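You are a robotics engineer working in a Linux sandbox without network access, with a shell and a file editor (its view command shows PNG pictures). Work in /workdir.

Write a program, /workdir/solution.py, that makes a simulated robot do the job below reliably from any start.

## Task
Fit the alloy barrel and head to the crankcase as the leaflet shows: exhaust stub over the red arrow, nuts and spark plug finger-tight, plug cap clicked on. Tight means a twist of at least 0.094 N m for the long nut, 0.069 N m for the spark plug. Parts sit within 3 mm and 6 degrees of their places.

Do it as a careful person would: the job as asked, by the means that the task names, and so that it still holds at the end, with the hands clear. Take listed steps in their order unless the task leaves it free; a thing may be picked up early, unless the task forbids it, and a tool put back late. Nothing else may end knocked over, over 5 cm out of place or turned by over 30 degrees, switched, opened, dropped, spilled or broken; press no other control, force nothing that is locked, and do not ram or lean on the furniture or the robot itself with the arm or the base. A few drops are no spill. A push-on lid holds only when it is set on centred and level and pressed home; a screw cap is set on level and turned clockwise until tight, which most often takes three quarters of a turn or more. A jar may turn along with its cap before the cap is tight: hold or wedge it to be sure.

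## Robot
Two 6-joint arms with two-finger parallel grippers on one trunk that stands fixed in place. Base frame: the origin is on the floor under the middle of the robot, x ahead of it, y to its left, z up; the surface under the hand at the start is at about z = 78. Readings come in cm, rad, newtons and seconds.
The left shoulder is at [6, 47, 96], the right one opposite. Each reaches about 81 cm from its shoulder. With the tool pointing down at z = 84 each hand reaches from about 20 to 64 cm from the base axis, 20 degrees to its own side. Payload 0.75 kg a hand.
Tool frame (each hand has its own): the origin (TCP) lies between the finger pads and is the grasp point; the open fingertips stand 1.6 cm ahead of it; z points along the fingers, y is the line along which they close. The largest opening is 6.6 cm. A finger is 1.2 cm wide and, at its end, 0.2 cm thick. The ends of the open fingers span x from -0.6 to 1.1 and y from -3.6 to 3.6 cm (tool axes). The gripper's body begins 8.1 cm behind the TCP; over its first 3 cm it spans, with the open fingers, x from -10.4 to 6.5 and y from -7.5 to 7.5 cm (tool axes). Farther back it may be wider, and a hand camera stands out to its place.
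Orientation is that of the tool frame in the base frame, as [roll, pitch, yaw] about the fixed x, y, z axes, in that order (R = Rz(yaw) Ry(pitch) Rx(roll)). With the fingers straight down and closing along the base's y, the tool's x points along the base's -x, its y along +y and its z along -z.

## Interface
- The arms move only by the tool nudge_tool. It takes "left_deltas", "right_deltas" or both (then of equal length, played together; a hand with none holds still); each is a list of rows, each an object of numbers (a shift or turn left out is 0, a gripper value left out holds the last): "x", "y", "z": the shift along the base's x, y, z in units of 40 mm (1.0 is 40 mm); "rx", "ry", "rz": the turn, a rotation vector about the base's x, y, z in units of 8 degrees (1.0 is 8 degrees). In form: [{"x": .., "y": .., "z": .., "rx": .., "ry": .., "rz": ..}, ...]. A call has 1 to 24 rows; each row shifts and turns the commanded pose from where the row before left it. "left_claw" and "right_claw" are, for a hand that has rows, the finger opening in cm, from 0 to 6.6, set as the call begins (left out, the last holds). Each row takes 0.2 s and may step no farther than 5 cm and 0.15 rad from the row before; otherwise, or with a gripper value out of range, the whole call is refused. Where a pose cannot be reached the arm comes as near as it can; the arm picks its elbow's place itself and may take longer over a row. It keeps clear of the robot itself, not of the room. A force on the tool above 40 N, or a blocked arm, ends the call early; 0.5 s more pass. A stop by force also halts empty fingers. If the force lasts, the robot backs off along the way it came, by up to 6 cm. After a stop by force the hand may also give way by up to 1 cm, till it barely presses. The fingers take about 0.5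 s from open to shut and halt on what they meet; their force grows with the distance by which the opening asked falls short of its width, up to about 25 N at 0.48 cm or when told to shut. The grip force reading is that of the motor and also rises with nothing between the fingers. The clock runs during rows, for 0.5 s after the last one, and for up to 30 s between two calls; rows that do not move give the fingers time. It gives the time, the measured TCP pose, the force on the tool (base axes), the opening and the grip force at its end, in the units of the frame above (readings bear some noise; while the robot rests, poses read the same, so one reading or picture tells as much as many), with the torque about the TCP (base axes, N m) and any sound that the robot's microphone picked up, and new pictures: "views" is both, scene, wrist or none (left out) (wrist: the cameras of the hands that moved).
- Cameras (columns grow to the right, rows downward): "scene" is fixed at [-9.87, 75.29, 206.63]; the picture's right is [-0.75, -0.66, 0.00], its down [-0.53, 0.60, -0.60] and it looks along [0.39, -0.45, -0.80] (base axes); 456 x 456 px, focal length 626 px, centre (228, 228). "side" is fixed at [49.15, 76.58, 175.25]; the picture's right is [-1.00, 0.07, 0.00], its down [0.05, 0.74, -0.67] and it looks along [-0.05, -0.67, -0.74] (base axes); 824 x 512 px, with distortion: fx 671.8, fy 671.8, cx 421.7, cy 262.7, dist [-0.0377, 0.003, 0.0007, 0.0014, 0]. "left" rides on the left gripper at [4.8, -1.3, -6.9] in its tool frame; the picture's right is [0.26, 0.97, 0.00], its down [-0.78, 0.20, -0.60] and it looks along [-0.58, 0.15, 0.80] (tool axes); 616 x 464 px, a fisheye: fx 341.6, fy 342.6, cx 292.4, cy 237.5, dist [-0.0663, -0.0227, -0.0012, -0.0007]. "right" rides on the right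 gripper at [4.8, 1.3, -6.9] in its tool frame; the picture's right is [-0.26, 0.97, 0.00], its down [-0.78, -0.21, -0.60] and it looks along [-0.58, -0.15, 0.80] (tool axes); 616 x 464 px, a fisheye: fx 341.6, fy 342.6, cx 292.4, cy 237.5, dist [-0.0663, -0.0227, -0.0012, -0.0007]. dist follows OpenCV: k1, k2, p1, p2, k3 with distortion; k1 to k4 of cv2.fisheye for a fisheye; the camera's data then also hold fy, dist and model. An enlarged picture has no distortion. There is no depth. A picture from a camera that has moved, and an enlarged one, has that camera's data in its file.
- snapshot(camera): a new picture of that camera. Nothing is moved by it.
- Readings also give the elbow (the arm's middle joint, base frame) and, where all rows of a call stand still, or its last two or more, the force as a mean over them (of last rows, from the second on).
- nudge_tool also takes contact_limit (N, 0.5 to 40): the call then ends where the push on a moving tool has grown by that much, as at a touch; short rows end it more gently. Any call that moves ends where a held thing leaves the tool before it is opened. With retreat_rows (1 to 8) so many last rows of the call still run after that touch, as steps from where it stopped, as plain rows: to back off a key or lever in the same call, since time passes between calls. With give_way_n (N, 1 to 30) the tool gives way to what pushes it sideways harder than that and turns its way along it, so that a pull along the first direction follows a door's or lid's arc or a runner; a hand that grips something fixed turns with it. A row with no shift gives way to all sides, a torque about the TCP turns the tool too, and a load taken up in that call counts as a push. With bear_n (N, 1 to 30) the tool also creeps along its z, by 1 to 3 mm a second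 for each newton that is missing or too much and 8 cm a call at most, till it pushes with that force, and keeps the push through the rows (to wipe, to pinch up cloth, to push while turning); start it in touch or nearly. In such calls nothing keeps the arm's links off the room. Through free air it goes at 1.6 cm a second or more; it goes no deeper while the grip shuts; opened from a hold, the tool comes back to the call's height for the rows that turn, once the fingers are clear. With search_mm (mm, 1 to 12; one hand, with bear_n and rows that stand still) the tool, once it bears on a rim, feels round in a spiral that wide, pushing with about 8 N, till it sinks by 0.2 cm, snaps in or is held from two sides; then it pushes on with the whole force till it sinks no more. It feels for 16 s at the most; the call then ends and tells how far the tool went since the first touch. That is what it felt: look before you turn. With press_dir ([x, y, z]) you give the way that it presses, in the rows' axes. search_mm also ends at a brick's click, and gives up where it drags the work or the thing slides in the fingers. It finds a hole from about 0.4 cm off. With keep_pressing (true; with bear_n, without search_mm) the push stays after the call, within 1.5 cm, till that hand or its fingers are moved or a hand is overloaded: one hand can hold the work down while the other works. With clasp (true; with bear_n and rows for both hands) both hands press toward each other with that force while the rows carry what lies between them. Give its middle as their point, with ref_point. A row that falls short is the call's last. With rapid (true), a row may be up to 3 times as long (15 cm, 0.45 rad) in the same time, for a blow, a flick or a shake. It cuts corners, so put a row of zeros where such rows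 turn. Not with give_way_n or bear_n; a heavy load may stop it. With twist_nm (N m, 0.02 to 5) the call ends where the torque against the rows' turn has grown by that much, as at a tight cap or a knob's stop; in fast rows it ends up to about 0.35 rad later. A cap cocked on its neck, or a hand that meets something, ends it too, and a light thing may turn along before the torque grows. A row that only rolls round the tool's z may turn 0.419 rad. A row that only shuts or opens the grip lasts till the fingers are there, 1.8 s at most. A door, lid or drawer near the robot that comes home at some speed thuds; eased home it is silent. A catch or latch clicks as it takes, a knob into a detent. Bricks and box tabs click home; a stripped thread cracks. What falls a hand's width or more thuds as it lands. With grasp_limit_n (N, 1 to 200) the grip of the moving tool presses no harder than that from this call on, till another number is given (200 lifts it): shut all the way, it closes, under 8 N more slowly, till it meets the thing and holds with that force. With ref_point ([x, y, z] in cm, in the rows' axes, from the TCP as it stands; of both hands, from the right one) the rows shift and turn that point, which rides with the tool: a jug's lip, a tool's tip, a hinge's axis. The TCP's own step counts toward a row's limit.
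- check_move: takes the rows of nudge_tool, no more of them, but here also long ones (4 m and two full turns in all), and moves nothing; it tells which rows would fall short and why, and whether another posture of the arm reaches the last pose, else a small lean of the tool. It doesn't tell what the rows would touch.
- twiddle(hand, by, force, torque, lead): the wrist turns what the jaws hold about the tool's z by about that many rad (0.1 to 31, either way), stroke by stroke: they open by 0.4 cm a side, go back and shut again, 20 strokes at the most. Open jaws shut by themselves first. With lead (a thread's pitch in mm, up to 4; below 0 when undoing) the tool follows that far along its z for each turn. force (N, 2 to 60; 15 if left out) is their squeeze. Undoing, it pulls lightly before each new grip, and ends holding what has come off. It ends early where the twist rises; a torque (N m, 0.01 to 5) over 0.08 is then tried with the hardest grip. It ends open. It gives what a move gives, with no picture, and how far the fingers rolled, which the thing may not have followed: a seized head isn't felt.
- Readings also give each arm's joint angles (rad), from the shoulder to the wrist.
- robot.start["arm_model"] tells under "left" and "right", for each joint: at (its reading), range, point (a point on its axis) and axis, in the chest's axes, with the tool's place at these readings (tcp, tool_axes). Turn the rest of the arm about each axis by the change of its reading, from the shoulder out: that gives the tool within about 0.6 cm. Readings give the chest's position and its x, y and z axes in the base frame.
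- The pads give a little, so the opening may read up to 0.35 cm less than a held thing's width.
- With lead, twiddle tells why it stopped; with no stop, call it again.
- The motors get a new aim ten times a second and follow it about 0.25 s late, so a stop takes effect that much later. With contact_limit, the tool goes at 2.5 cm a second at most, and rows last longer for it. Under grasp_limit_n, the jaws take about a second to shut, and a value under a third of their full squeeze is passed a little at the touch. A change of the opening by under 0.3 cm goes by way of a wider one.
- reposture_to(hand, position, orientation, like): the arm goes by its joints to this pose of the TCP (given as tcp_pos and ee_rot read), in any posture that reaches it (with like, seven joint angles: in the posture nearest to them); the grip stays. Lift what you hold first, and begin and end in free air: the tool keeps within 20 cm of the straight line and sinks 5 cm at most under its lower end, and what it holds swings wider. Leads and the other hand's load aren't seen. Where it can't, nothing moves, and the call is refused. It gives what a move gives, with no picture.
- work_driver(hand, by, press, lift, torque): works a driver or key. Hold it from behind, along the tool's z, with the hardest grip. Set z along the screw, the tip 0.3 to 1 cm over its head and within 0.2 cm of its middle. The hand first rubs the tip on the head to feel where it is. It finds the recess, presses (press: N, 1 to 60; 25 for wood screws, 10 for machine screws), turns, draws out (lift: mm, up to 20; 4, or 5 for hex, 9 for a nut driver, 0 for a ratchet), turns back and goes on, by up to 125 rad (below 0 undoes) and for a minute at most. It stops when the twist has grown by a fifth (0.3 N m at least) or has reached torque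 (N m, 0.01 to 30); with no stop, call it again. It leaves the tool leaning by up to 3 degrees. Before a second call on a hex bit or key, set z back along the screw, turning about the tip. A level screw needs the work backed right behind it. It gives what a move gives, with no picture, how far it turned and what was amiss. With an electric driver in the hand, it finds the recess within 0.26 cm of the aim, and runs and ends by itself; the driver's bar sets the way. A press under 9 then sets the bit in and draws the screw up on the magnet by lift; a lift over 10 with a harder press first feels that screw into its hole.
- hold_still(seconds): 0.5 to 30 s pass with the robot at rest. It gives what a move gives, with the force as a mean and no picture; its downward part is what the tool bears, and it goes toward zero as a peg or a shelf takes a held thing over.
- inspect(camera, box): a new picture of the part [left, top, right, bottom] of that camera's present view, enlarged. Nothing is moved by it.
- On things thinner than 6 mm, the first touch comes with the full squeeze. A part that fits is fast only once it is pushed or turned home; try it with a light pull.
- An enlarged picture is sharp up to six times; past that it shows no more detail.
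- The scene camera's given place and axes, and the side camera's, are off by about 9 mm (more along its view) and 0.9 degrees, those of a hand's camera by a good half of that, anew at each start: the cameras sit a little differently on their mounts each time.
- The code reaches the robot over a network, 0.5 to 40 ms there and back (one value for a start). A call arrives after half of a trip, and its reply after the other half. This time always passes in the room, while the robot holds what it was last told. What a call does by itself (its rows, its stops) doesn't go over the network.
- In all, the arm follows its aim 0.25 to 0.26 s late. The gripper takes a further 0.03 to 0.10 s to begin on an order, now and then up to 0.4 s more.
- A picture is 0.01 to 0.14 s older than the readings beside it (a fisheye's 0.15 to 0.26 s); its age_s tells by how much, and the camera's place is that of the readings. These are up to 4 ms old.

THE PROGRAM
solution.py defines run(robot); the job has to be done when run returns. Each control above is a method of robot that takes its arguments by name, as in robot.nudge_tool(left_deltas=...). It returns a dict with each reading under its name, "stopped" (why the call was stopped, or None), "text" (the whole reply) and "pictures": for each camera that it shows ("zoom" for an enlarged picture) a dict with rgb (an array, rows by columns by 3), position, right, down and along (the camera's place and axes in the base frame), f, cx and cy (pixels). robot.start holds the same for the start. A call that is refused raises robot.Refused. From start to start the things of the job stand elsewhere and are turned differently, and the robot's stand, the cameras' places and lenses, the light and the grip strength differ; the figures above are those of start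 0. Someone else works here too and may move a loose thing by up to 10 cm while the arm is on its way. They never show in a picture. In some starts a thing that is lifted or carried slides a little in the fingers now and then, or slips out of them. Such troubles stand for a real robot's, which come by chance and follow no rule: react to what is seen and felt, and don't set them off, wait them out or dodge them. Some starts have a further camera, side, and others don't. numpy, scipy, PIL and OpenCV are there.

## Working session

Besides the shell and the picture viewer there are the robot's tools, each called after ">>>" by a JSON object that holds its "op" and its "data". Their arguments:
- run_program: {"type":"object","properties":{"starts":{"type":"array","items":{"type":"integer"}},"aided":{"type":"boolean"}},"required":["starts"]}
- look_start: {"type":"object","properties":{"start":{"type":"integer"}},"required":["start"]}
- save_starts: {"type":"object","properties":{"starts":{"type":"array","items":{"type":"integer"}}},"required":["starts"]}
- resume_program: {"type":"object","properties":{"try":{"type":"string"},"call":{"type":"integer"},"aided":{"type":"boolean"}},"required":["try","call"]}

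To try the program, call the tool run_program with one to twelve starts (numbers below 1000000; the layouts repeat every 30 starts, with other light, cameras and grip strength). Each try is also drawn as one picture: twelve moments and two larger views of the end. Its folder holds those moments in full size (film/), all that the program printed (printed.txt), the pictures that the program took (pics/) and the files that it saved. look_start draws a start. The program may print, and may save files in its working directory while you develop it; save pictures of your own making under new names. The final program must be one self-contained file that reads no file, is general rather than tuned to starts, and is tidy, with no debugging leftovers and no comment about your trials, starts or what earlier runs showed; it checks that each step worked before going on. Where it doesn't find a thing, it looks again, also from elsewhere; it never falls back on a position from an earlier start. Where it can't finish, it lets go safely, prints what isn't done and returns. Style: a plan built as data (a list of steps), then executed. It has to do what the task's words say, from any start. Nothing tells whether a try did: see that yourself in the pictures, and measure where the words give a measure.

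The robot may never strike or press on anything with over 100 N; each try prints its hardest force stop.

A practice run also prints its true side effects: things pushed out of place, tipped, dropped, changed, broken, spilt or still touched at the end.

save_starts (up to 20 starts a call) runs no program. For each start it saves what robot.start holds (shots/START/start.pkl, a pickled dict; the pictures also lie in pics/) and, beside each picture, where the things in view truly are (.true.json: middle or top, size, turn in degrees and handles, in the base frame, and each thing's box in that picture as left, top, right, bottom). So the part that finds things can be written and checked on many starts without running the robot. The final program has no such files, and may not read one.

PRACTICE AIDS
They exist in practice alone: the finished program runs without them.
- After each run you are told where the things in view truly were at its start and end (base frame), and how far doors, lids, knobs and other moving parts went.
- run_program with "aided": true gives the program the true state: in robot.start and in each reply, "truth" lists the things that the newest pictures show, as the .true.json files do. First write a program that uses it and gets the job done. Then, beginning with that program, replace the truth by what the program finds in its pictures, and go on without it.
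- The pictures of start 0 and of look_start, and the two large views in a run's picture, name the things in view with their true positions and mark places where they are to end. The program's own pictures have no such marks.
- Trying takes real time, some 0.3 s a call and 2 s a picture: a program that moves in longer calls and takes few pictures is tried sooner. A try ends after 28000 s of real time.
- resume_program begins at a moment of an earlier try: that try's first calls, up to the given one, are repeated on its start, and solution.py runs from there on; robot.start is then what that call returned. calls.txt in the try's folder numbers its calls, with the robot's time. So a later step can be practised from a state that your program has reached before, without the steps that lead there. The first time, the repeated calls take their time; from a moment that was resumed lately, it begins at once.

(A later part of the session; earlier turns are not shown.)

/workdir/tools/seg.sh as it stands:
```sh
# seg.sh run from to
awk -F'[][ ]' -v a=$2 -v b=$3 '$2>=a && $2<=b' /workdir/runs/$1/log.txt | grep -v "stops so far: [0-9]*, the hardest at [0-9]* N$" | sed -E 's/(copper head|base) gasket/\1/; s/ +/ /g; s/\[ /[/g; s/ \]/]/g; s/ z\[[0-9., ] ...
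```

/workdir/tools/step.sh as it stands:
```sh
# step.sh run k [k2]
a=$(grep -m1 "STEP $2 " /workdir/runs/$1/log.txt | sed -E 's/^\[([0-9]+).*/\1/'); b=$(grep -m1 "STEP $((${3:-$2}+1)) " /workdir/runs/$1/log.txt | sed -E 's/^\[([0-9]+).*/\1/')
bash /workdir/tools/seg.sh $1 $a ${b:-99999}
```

```bash
cd /workdir && W=400 bash tools/seg.sh 041_start416 704 727; cat runs/041_start*/log.txt | grep 'out of reach' | sed -E 's/.*\(row [0-9]+: //' | cut -c1-110 | sort | uniq -c | sort -rn | head -20; W=175 bash tools/step.sh 041_start418 9 | grep -v 'so far: [0-9]*$' | grep -v 'settle True [012]' | head -48
```

```text
[706 925s] settle True 2 [-0.15 0.15 -0.01] [0.2 0.2 0.1]
[709 930s] settle True 1 [0.09 -0.16 -0.15] [-0.1 -0.4 -0.1]
[711 933s] settle True 1 [0.06 0.04 -0.02] [0. 0. 0.4]
[714 937s] roll -2.62>-1.19 lag 4 Mz 0.0 w 1.24 tip 21.36
[716 949s] roll -1.19>2.59 lag 17 Mz 0.09 w 1.2 tip 21.31
[717 951s] nudge_tool {'right_claw': 2.4} right hand out of reach, approached as far as the arm can: row 1 (row 1: the arm can't take that pose from this posture; short by 0.0 cm and 0.052 rad)
[719 953s] settle True 2 [0.12 -0.06 0.03] [-0.3 0.1 0.1]
[724 959s] settle False 4 [0.04 -0.02 0.06] [-0. -0.3 0.1]
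[726 966s] roll -2.61>2.60 lag 5 Mz 0.02 w 1.22 tip 21.33
      1 the arm is stretched; short by 1.1 cm and 0.017 rad)|stops so far: 1
      1 the arm is stretched; short by 0.8 cm and 0.052 rad)|stops so far: 1
      1 the arm is stretched; short by 0.4 cm and 0.052 rad)|stops so far: 1
      1 the arm is stretched; short by 0.3 cm and 0.052 rad)
      1 the arm can't take that pose from this posture; short by 0.0 cm and 0.052 rad)
      1 joint 5 at its end (1 is at the shoulder); short by 0.7 cm and 0.035 rad)
      1 joint 5 at its end (1 is at the shoulder); short by 0.6 cm and 0.035 rad)
      1 joint 2 at its end (1 is at the shoulder); short by 0.4 cm and 0.035 rad)
[689 995s] refit r long nut m0.82 n130 d [-0.17 0.01 -0.04] [0.6 -0.4 -11.3] [44.45 -29.44 99.64] y-67.4 t0.6 | true [44.9, -29.2, 99.8] y142.0 t0 
[689 995s] STEP 9 run a long nut down cpu 71
[689 995s] PICK right long nut [58.07 -45.25 80.7] y75.3 t0.0 lean 0 use 2 cost 0.0
[694 1003s] refit r long nut m0.87 n152 d [0.08 -0.03 -0.25] [-0.1 -0.2 0.] [58.15 -45.27 80.45] y75.3 t0.2 | true [58.7, -44.9, 80.7] y165.0 t0 
[701 1010s] sink left -0.5 moved [-0.26 -0.05 -2.49] [-0. 0.7 -0.] F [-8.7 -0.5 0.3]
[706 1015s] grip r long nut m0.85 n106 d [0.03 -0.02 0.18] [0.8 -0.3 -0.1] [58.29 -45.3 84.31] y75.4 t0.8 | true [58.9, -44.9, 84.5] y166.0 t0 w1.19
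[706 1015s] INSERT long nut
[709 1021s] grip r long nut m0.92 n116 d [-0.01 0.01 -0.02] [-0. -0.1 0.1] [49.89 -26.16 104.22] y93.7 t0.7 | true [50.3, -25.9, 104.4] y-176.0 t0 w1.19
[710 1021s] refit r crankcase m0.84 n670 d [-0.15 0.07 -0.05] [0.1 -0. 1.] [48.32 -30.15 89.08] y-55.1 t0.2 | true [48.8, -29.9, 89.2] y-55.0 t0 
[711 1021s] refit r crankcase m0.79 n275 d [0.01 0.01 0.04] [0. -0. 0.] [48.33 -30.14 89.12] y-55.1 t0.2 | true [48.8, -29.9, 89.2] y-55.0 t0 
[716 1027s] settle True 4 [-0. 0.01 -0.07] [-0.1 -0. -0.2]
[719 1029s] sink left 0.01 moved [0.01 -0.01 -0.92] [0.1 -0.3 -0.] F [6.4 2.5 5.7]
[719 1029s] sink left 0.01 moved [0. 0. 0.] [0. 0. 0.] F [6.4 2.5 5.7]
[726 1037s] settle True 3 [-0.07 0.03 0.03] [0.2 0.2 -0.1]
[728 1042s] roll -2.60>2.62 lag 15 Mz -0.01 w 1.21 tip 22.43
[736 1052s] settle False 4 [0.09 0.03 0.14] [-0.1 -0.4 0.2]
[738 1057s] roll -2.62>2.62 lag 11 Mz 0.02 w 1.2 tip 22.18
[745 1067s] settle True 3 [0.06 0.07 0.04] [0.1 -0.5 0.1]
[747 1072s] roll -2.61>2.62 lag 12 Mz -0.01 w 1.23 tip 22.13
[755 1082s] settle False 4 [-0.19 0.4 0.15] [0.2 -0. 0.3]
[756 1083s] !! Setback in 'run a long nut down': the long nut is not on its thread
[756 1083s] RECOVER
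[763 1093s] refit r crankcase m0.81 n573 d [-0.04 -0.05 0.12] [0.1 -0.3 -0.] [48.29 -30.2 89.24] y-55.1 t0.2 | true [48.8, -29.9, 89.2] y-55.0 t0 
[764 1093s] refit r long nut m0.47 n65 BAD d [-0.23 -0.07 0.22] [17.6 2.7 -5.6] [48.75 -26.37 99.92] y-59.7 t17.8 | true [49.0, -27.3, 100.3] y-21.0 t72 
[767 1100s] refit r long nut m0.38 n72 BAD d [0.11 -0.14 0.15] [-11.4 -11.8 3.] [49.09 -26.44 99.85] y-52.5 t16.5 | true [49.0, -27.3, 100.3] y-21.0 t72 
[770 1102s] refit r long nut m0.34 n65 BAD d [-0.99 0.55 1.81] [-0.1 -4.6 22.6] [47.99 -25.74 101.51] y-32.6 t4.5 | true [49.0, -27.3, 100.3] y-21.0 t72 
[773 1107s] sweep r [45.03 -18.58 79.2] ['long nut']
[776 1112s] sweep r [52.75 -41.99 79.2] ['long nut']
[779 1115s] sweep r [38.09 -36.08 79.2] ['long nut']
[780 1115s] examine r long nut m0.44 n75 False [40.63 -2.26 79.85] y89.3 t89.5 | true [33.4, 10.9, 79.5] y144.0 t0
[783 1119s] sweep r [45.93 0.92 79.2] ['long nut']
[784 1119s] examine r long nut m0.16 n35 False [44.84 12.28 79.85] y-32.0 t90.3 | true [33.4, 10.9, 79.5] y144.0 t0
[785 1119s] examine r long nut m0.45 n73 False [40.57 4.11 79.89] y-90.4 t89.8 | true [33.4, 10.9, 79.5] y144.0 t0
[788 1124s] sweep r [53.5 -33.22 79.2] ['long nut']
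[791 1127s] sweep r [50.8 -67.64 79.2] ['long nut']
[794 1131s] sweep r [50.29 -30.79 79.2] ['long nut']
[795 1131s] examine r long nut m-0.30 n0 False [61.9 -30.8 80.7] y0.0 t0.0 | true [52.7, -30.6, 99.8] y-143.0 t0
[799 1136s] sweep l [49.21 21.62 79.2] ['long nut']
[800 1136s] examine l long nut m0.37 n54 False [52.98 11.56 79.85] y-59.6 t89.5 | true [33.4, 10.9, 79.5] y144.0 t0
[801 1136s] examine l long nut m0.45 n73 False [40.7 4.43 79.84] y-89.9 t90.1 | true [33.4, 10.9, 79.5] y144.0 t0
[802 1136s] examine l long nut m0.25 n48 False [40.61 -0.82 79.84] y-88.4 t90.7 | true [33.4, 10.9, 79.5] y144.0 t0
[803 1136s] examine l long nut m0.28 n57 False [43.76 12.55 80.71] y18.0 t0.3 | true [33.4, 10.9, 79.5] y144.0 t0
[807 1143s] sweep r [60.51 -58.08 79.2] ['long nut']
[810 1147s] sweep r [31.79 -59.23 79.2] ['long nut']
[813 1152s] sweep r [29.39 -9.58 79.2] ['long nut']
[814 1152s] examine r long nut m0.35 n40 False [53.97 -3.5 79.85] y90.7 t90.3 | true [33.4, 10.9, 79.5] y144.0 t0
[815 1152s] examine r long nut m0.30 n41 False [54.24 3.29 79.86] y74.6 t89.5 | true [33.4, 10.9, 79.5] y144.0 t0
[818 1156s] sweep r [59.03 -8.25 79.2] ['long nut']
```

```bash
cd /workdir && ls && wc -l src/*.py
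```

```text
exp
fix.py
pics
resume.txt
runs
shots
solution.py
src
start0
tools
   223 src/a_geom.py
   320 src/b_arm.py
   163 src/c_fit.py
   144 src/d_shapes.py
   111 src/e_kinds.py
    74 src/f_calibrate.py
   229 src/g_scene.py
   175 src/h_recognise.py
   319 src/i_sight.py
   412 src/j_hands.py
   294 src/k_job.py
  2464 total
```

```bash
cd /workdir && cat src/b_arm.py
```

```text
# ---------------------------------------------------------------- the arms

UPPER_ARM, ELBOW_CRANK, FOREARM, HAND_LENGTH = 30.0, 5.955, 30.0, 19.96
LINKS = [(0, 0, 0), (0, 0, 0), (ELBOW_CRANK, 0, UPPER_ARM), (0, 0, FOREARM), (0, 0, 0),
         (0, 0, HAND_LENGTH)]
JOINT_AXES = [2, 1, 1, 2, 1, 2]
LOWEST = np.array([-2.9, -1.4, 0.5, -2.0, 0.25, -2.95])
HIGHEST = np.array([2.9, 1.17, 2.3, 2.0, 2.14, 2.95])
PLAY = np.array([0.001, 0.009, 0.004, 0.001, 0.001, 0.001])     # by which friction holds a joint back
WEIGHTS = np.array([0, 0, 11.5, 11.1, 0, 5.3])     # N, of the arm, as if borne at its joints
HEAVY, STALL = 13.3, 14.5           # N m under which the shoulder rises only slowly, and not at all
STIFFNESS = 5.0                     # N per cm that the tool is held back, at the least
TRUNK = 20.0                        # what the wrist keeps ahead of
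FULL_OPENING = 6.6
TIP = 1.6                           # the fingertips, ahead of the tool's origin
PAD = np.array([0.32, 0, TIP])      # the middle of their ends
SPINDLE = frame(PAD, PAD + HAND_LENGTH * EZ, EX)      # the line to them from the wrist
ROW_KEYS, ROW_UNITS = ("x", "y", "z", "rx", "ry", "rz"), np.repeat([4, 8 * DEG], 3)


class Setback(Exception):
    """Something did not go as planned, and may be tried again."""


def link_poses(q):
    """The poses of the six links, from the shoulder; the last is the tool's."""
    poses, pose = [], np.eye(4)
    for angle, offset, axis in zip(q, LINKS, JOINT_AXES):
        c, s, (x, y, z) = math.cos(angle), math.sin(angle), offset
        pose = pose @ np.array([[c, -s, 0, x], [s, c, 0, y], [0, 0, 1, z], [0, 0, 0, 1]] if axis == 2
                               else [[c, 0, s, x], [0, 1, 0, y], [-s, 0, c, z], [0, 0, 0, 1]])
        poses.append(pose)
    return poses


def joint_rates(q, point=(0, 0, 0)):
    """How a point of the tool shifts, and the tool turns, with each joint (base axes)."""
    poses = link_poses(q)
    axes = np.array([pose[:3, k] for pose, k in zip(poses, JOINT_AXES)])
    levers = apply(poses[-1], point) - np.array([pose[:3, 3] for pose in poses])
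    return np.c_[np.cross(axes, levers), axes].T


def joints_for(pose):
    """The elbow-up joint angles for a tool pose given from the shoulder, or None."""
    x, y, z = pose[:3, 3] - HAND_LENGTH * pose[:3, 2]
    upper, crank = math.hypot(UPPER_ARM, ELBOW_CRANK), math.atan2(ELBOW_CRANK, UPPER_ARM)
    cosine = (x * x + y * y + z * z - upper ** 2 - FOREARM ** 2) / (2 * upper * FOREARM)
    if abs(cosine) >= 1:
        return None
    bend = math.acos(cosine)
    lean = (math.atan2(math.hypot(x, y), z)
            - math.atan2(FOREARM * math.sin(bend), upper + FOREARM * cosine))
    q = [math.atan2(y, x), lean - crank, bend + crank]
    r = link_poses(q)[-1][:3, :3].T @ pose[:3, :3]
    return np.array(q + [math.atan2(r[1, 2], r[0, 2]), math.acos(max(-1, min(r[2, 2], 1))),
                         math.atan2(r[2, 1], -r[2, 0])])


def lens_pixels(picture, local):
    """Where points, given in a hand camera's axes, lie in its fisheye picture."""
    angle = np.arctan2(norm(local[:, :2], axis=1), local[:, 2])[:, None]
    angle = np.minimum(angle, 1.3)
    bent = angle * (1 + sum(k * angle ** (2 * i + 2) for i, k in enumerate(picture["dist"])))
    return unit(local[:, :2]) * bent * [picture["f"], picture["fy"]] + [picture["cx"], picture["cy"]]


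class Arm:
    """One arm: its readings, the errors that they bear, and its plain moves."""

    def __init__(self, robot, side):
        self.robot, self.side = robot, side
        self.outward = 1 if side == "left" else -1
        self.shoulder = np.add(robot.start["chest position"],
                               robot.start["arm_model"][side]["point"][1])
        self.errors = np.zeros(15)        # joint offsets, shift of the stand, pose of the camera
        self.slack = np.zeros(6)          # where each joint's aim lies within its play
        self.drag = 0.0                   # the upward force that is read in a free descent
        self.steady = False               # whether it has come to rest for a picture
        self.shut = False                 # whether the fingers squeeze
        self.held = self.pinch = None     # the thing in the fingers, and how it was taken
        self.grip = None                  # its pose in the tool
        self.sounds = []                  # what was heard while it moved
        self.take(robot.start)
        self.aim = link_poses(self.q)[-1]  # the commanded pose
        self.lens = robot.start["pictures"][side]
        self.mount = inv(self.tool()) @ frame(self.lens["position"], self.lens["along"],
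                                              self.lens["right"])

    def take(self, reply):
        """Notes the readings of a reply; the tool's place refines the coarse joint angles."""
        def reading(name):
            return np.array(reply[f"{self.side}_{name}"], float)
        q = np.delete(reading("joint angles"), 2) * np.where(np.equal(JOINT_AXES, 2), -self.outward, 1)
        roll, pitch, yaw = reading("ee_rot")
        tool = link_poses(q)[-1]
        miss = np.r_[reading("tcp_pos") - self.shoulder - tool[:3, 3],
                     turn_of(turn(EZ * yaw) @ turn(EY * pitch) @ turn(EX * roll) @ inv(tool))]
        weights = np.array([0.07, 0.07, 0.07, 1, 1, 1])
        rates = joint_rates(q) * weights[:, None]
        self.q = q + np.linalg.solve(rates.T @ rates + np.eye(6), rates.T @ (miss * weights))
        self.force = reading("mean force" if f"{self.side}_mean force" in reply else "wrist_force")
        self.opening = float(reading("gripper_width"))
        self.sounds += [line for line in reply["text"].splitlines() if line.startswith("heard")]
        self.reply = reply

    def heard(self, sound):
        return any(sound in line for line in self.sounds)

    def stand(self):
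        return shift(self.shoulder + self.errors[6:9])

    def tool(self, q=None):
        return self.stand() @ link_poses((self.q if q is None else q) + self.errors[:6])[-1]

    def eye(self):
        """The camera's pose in the tool."""
        return pose_of(self.errors[9:]) @ self.mount

    def load(self):
        """Points all over the thing in the fingers, in the tool's frame; None without one."""
        return apply(self.grip, self.held.kind.skin) if self.held else None

    def burden(self, q):
        """The torque that the arm and its load put on the shoulder."""
        poses = link_poses(q)
        moment = WEIGHTS @ [pose[:3, 3] for pose in poses]
        if self.held:
            moment += self.held.kind.weight * apply(poses[-1] @ self.grip, self.held.kind.middle)
        return moment[:2] @ [math.cos(q[0]), math.sin(q[0])] / 100

    def rates(self, point=(0, 0, 0), q=None):
        return joint_rates((self.q if q is None else q) + self.errors[:6], point)

    def solve(self, pose, leeway=0.0):
        """The joint readings at which the tool truly has this pose, or None."""
        q = joints_for(inv(self.stand()) @ pose)
        if q is None or apply(pose, -HAND_LENGTH * EZ)[0] < TRUNK:
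            return None
        q -= self.errors[:6]
        return q if (q > LOWEST - leeway).all() and (q < HIGHEST + leeway).all() else None

    def bearing(self, point):
        return math.atan2(point[1] - self.shoulder[1], point[0] - self.shoulder[0])

    def leaning(self, point, lean=0.0, roll=0.0, sway=0.0):
        """The tool's pose at a point: downward, but leaning away from the shoulder and sideways."""
        return (shift(point) @ turn(EZ * self.bearing(point)) @ turn(EX * sway)
                @ turn(EY * (np.pi - lean)) @ turn(EZ * roll))

    def command(self, poses, claw=None, **options):
        """Shifts and turns the commanded pose by the steps between these poses, one a row."""
        steps = [np.r_[(b - a)[:3, 3], turn_of(b @ inv(a))] for a, b in zip(poses, poses[1:])]
        rows = [dict(zip(ROW_KEYS, (step / ROW_UNITS).round(6).tolist())) for step in steps]
        for step in steps:
            self.aim = moved(self.aim, step)
        self.steady = False
        if claw is not None:
            options[f"{self.side}_claw"] = float(np.clip(claw, 0, FULL_OPENING))
        for first in range(0, len(rows), 24):
            self.take(self.robot.nudge_tool(**{f"{self.side}_deltas": rows[first:first + 24]},
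                                            **options))
            stop = self.reply["stopped"] or ""
            if stop or "out of reach" in self.reply["text"]:
                self.aim, self.slack = link_poses(self.q)[-1], np.zeros(6)
            if "torque grew" in stop:
                return
            if stop:
                raise Setback(f"the {self.side} arm was {stop}")

    def send(self, goals, **options):
        """Moves through these joint angles, one a row, taking up the play of joints that turn back."""
        last, poses = self.q, [link_poses(self.q + self.slack)[-1]]
        for goal in goals:
            play = PLAY * [1, max(self.burden(goal), 5) / 8.5, 1, 1, 1, 1]
            play = np.where(goal == last, np.inf, play)
            self.slack, last = np.clip(self.slack + 2 * (goal - last), -play, play), goal
            poses.append(link_poses(goal + self.slack)[-1])
        self.command(poses, **options)

    def stay(self, rows=1, **options):
        self.send([self.q] * rows, **options)

    def jaws(self, opening):
        if self.shut or opening == 0 or abs(opening - self.opening) > 0.1:
            self.shut = opening == 0
            self.stay(3, claw=opening)

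    def lead(self):
        """By how much the commanded pose is shifted and turned from the tool."""
        tool = link_poses(self.q)[-1]
        return np.r_[(self.aim - tool)[:3, 3], turn_of(self.aim @ inv(tool))]

    def ease(self, lead):
        """Takes a push off the tool, by going back to the lead that it had before."""
        goal = moved(link_poses(self.q)[-1], lead)
        self.command([blend(self.aim, goal, part) for part in np.linspace(0, 1, 4)])

    def follow(self, path, speed=18.0, **options):
        """Moves along a path of joint angles, at most this fast (cm/s), easing in and out."""
        corners = np.array([self.q] + list(path))
        dense = np.concatenate([np.linspace(a, b, int(np.abs(b - a).max() / 0.05) + 1, endpoint=False)
                                for a, b in zip(corners, corners[1:])] + [corners[-1:]])
        poses = [link_poses(q)[-1] for q in dense]
        steps = np.array([apart(a, b) for a, b in zip(poses, poses[1:])]) / [0.2 * speed, 0.118]
        turns = np.diff(dense, axis=0)
        rises = -turns[:, 1] / [0.014 * max(STALL - self.burden(q), 0.35) for q in dense[:-1]]
        gone = np.r_[0, np.cumsum(np.c_[steps, np.abs(turns) / 0.2, rises].max(axis=1) + 1e-9)]
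        for count in itertools.count(1):
            paces = np.minimum(1, 0.5 * np.minimum(np.arange(count) + 1, count - np.arange(count)))
            if paces.sum() >= gone[-1]:
                break
        marks = np.cumsum(paces) / paces.sum() * gone[-1]
        self.send(np.array([np.interp(marks, gone, joint) for joint in dense.T]).T, **options)

    def line(self, start, end, leeway=0.0):
        """The joint angles along the straight way between two poses, or None."""
        length, angle = apart(start, end)
        parts = np.linspace(0, 1, int(max(length / 1.5, angle / 0.15)) + 2)[1:]
        path = [self.solve(blend(start, end, part), leeway) for part in parts]
        if any(q is None for q in path) or np.abs(np.diff(path, axis=0)).max(initial=0) > 1:
            return None
        return path

    def straight(self, pose, speed=8.0, **options):
        path = self.line(self.tool(), pose, leeway=0.05)
        if path is None:
            raise Setback(f"the {self.side} arm cannot reach far enough")
        self.follow(path, speed, **options)

    def lift(self, by, speed=8.0):
        self.straight(shift(0, 0, by) @ self.tool(), speed)

    def hoist(self, by):
        """Raises the tool; by the elbow alone if the shoulder is heavily laden, and by the shoulder
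        alone if the arm is stretched."""
        q = self.solve(shift(0, 0, by) @ self.tool(), 0.05)
        if self.burden(self.q) > HEAVY and self.q[2] > 0.5:
            q = self.q + min(by / FOREARM, self.q[2] - 0.45) * np.array([0, 0, -1, 0, 1, 0])
        self.follow([self.q + by / 50 * np.array([0, -1, 0, 0, 1, 0]) if q is None else q], 5.0)

    def roll(self, angle, pace, twist):
        """Turns about the spindle, by pace (rad) a row; tells whether a twist (N m) ended it."""
        angles, lead = np.linspace(0, angle, int(abs(angle) / pace) + 2), self.lead()
        self.command([self.aim @ SPINDLE @ turn(EZ * part) @ inv(SPINDLE) for part in angles],
                     twist_nm=twist, rapid=pace > 0.14)
        if not self.reply["stopped"]:
            return False
        self.ease(lead)
        return True

    def poise(self, pose, within, point=(0, 0, 0), tries=12):
        """Comes down to a pose, noting what force the joints' friction feigns, and settles there."""
        self.straight(pose, 5.0)
        self.drag = self.force[2]
        self.settle(pose, within, point, tries)

    def sink(self, height, push=7.0):
        """Goes straight down to a height, or till something holds it up with this force (N), which
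        it then takes off again. Tells how far above the height it is left. The force shows in its
        reading, or else in how far the tool falls short."""
        start, lead = self.tool(), self.lead()
        left, short, pushed = start[2, 3] - height, -0.3, 0.0
        for _ in range(30):
            if left < 0.04:
                break
            step, before = np.clip(max(min(left, 0.6), left / 3), 0.15, 1.2), left
            goal = blend(self.tool(), start, 0.5)
            goal[2, 3] = height + left - step
            self.straight(goal, 3.0)
            left = self.tool()[2, 3] - height
            short += step - (before - left)
            pushed = max(self.force[2] - self.drag, STIFFNESS * short)
            if pushed < 3 and before - left > 0.5 * step:
                lead, short = self.lead(), min(short, 0)
            elif pushed > push * (1 if before - left < 0.5 * step else 1.6):
                break
        if pushed > 3:
            self.ease(lead)
        return left

    def settle(self, pose, within=0.06, point=(0, 0, 0), tries=12):
        """Works against the joints' friction till a point of the tool is this near to its goal.
        The last millimetres sideways are left to the wrist, whose joints stick least."""
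        for attempt in range(tries):
            tool = self.tool()
            miss = np.r_[apply(pose, point) - apply(tool, point), turn_of(pose @ inv(tool))]
            rough = abs(miss[2]) > 0.1 + within + 0.03 * attempt or norm(miss[3:]) > (
                0.008 + 0.06 * within + 0.002 * attempt)
            if not rough and norm(miss[:2]) < within:
                return True
            step, rates = np.zeros(6), self.rates(point)
            if rough or norm(miss[:2]) > 0.3:
                step = np.linalg.solve(rates, miss)
            else:
                step[3:5] = np.linalg.solve(rates[:2, 3:5], miss[:2]) * 0.6
            self.follow([self.q + step * min(1, 0.15 / np.abs(step).max())], speed=8.0)
        return False

    def look(self, points, margin):
        """An enlarged picture, by this hand's camera, of some points and a margin round them;
        None if they are out of view."""
        for _ in range(6):
            if not self.steady:
                before = self.q
                self.stay()
                self.steady = np.abs(self.q - before)[:3].max() < 0.006
        camera = self.tool() @ self.eye()
        local = apply(inv(camera), np.atleast_2d(points))
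        pixels, size = lens_pixels(self.lens, local), np.array(self.lens["rgb"].shape[1::-1])
        inside = ((pixels > 0) & (pixels < size)).all(axis=1)
        if not inside.any():
            return None
        low, high = pixels[inside].min(axis=0), pixels[inside].max(axis=0)
        half = (high - low).max() / 2 + np.arctan(margin / norm(local.mean(axis=0))) * self.lens["f"]
        half = np.clip(half, 35, 190)
        middle = np.clip((low + high) / 2, half, size - half)
        box = np.r_[middle - half, middle + half].round().astype(int).tolist()
        picture = self.robot.inspect(camera=self.side, box=box)["pictures"]["zoom"]
        return View(picture, camera, [(fingers(self.opening), self.tool())])
```

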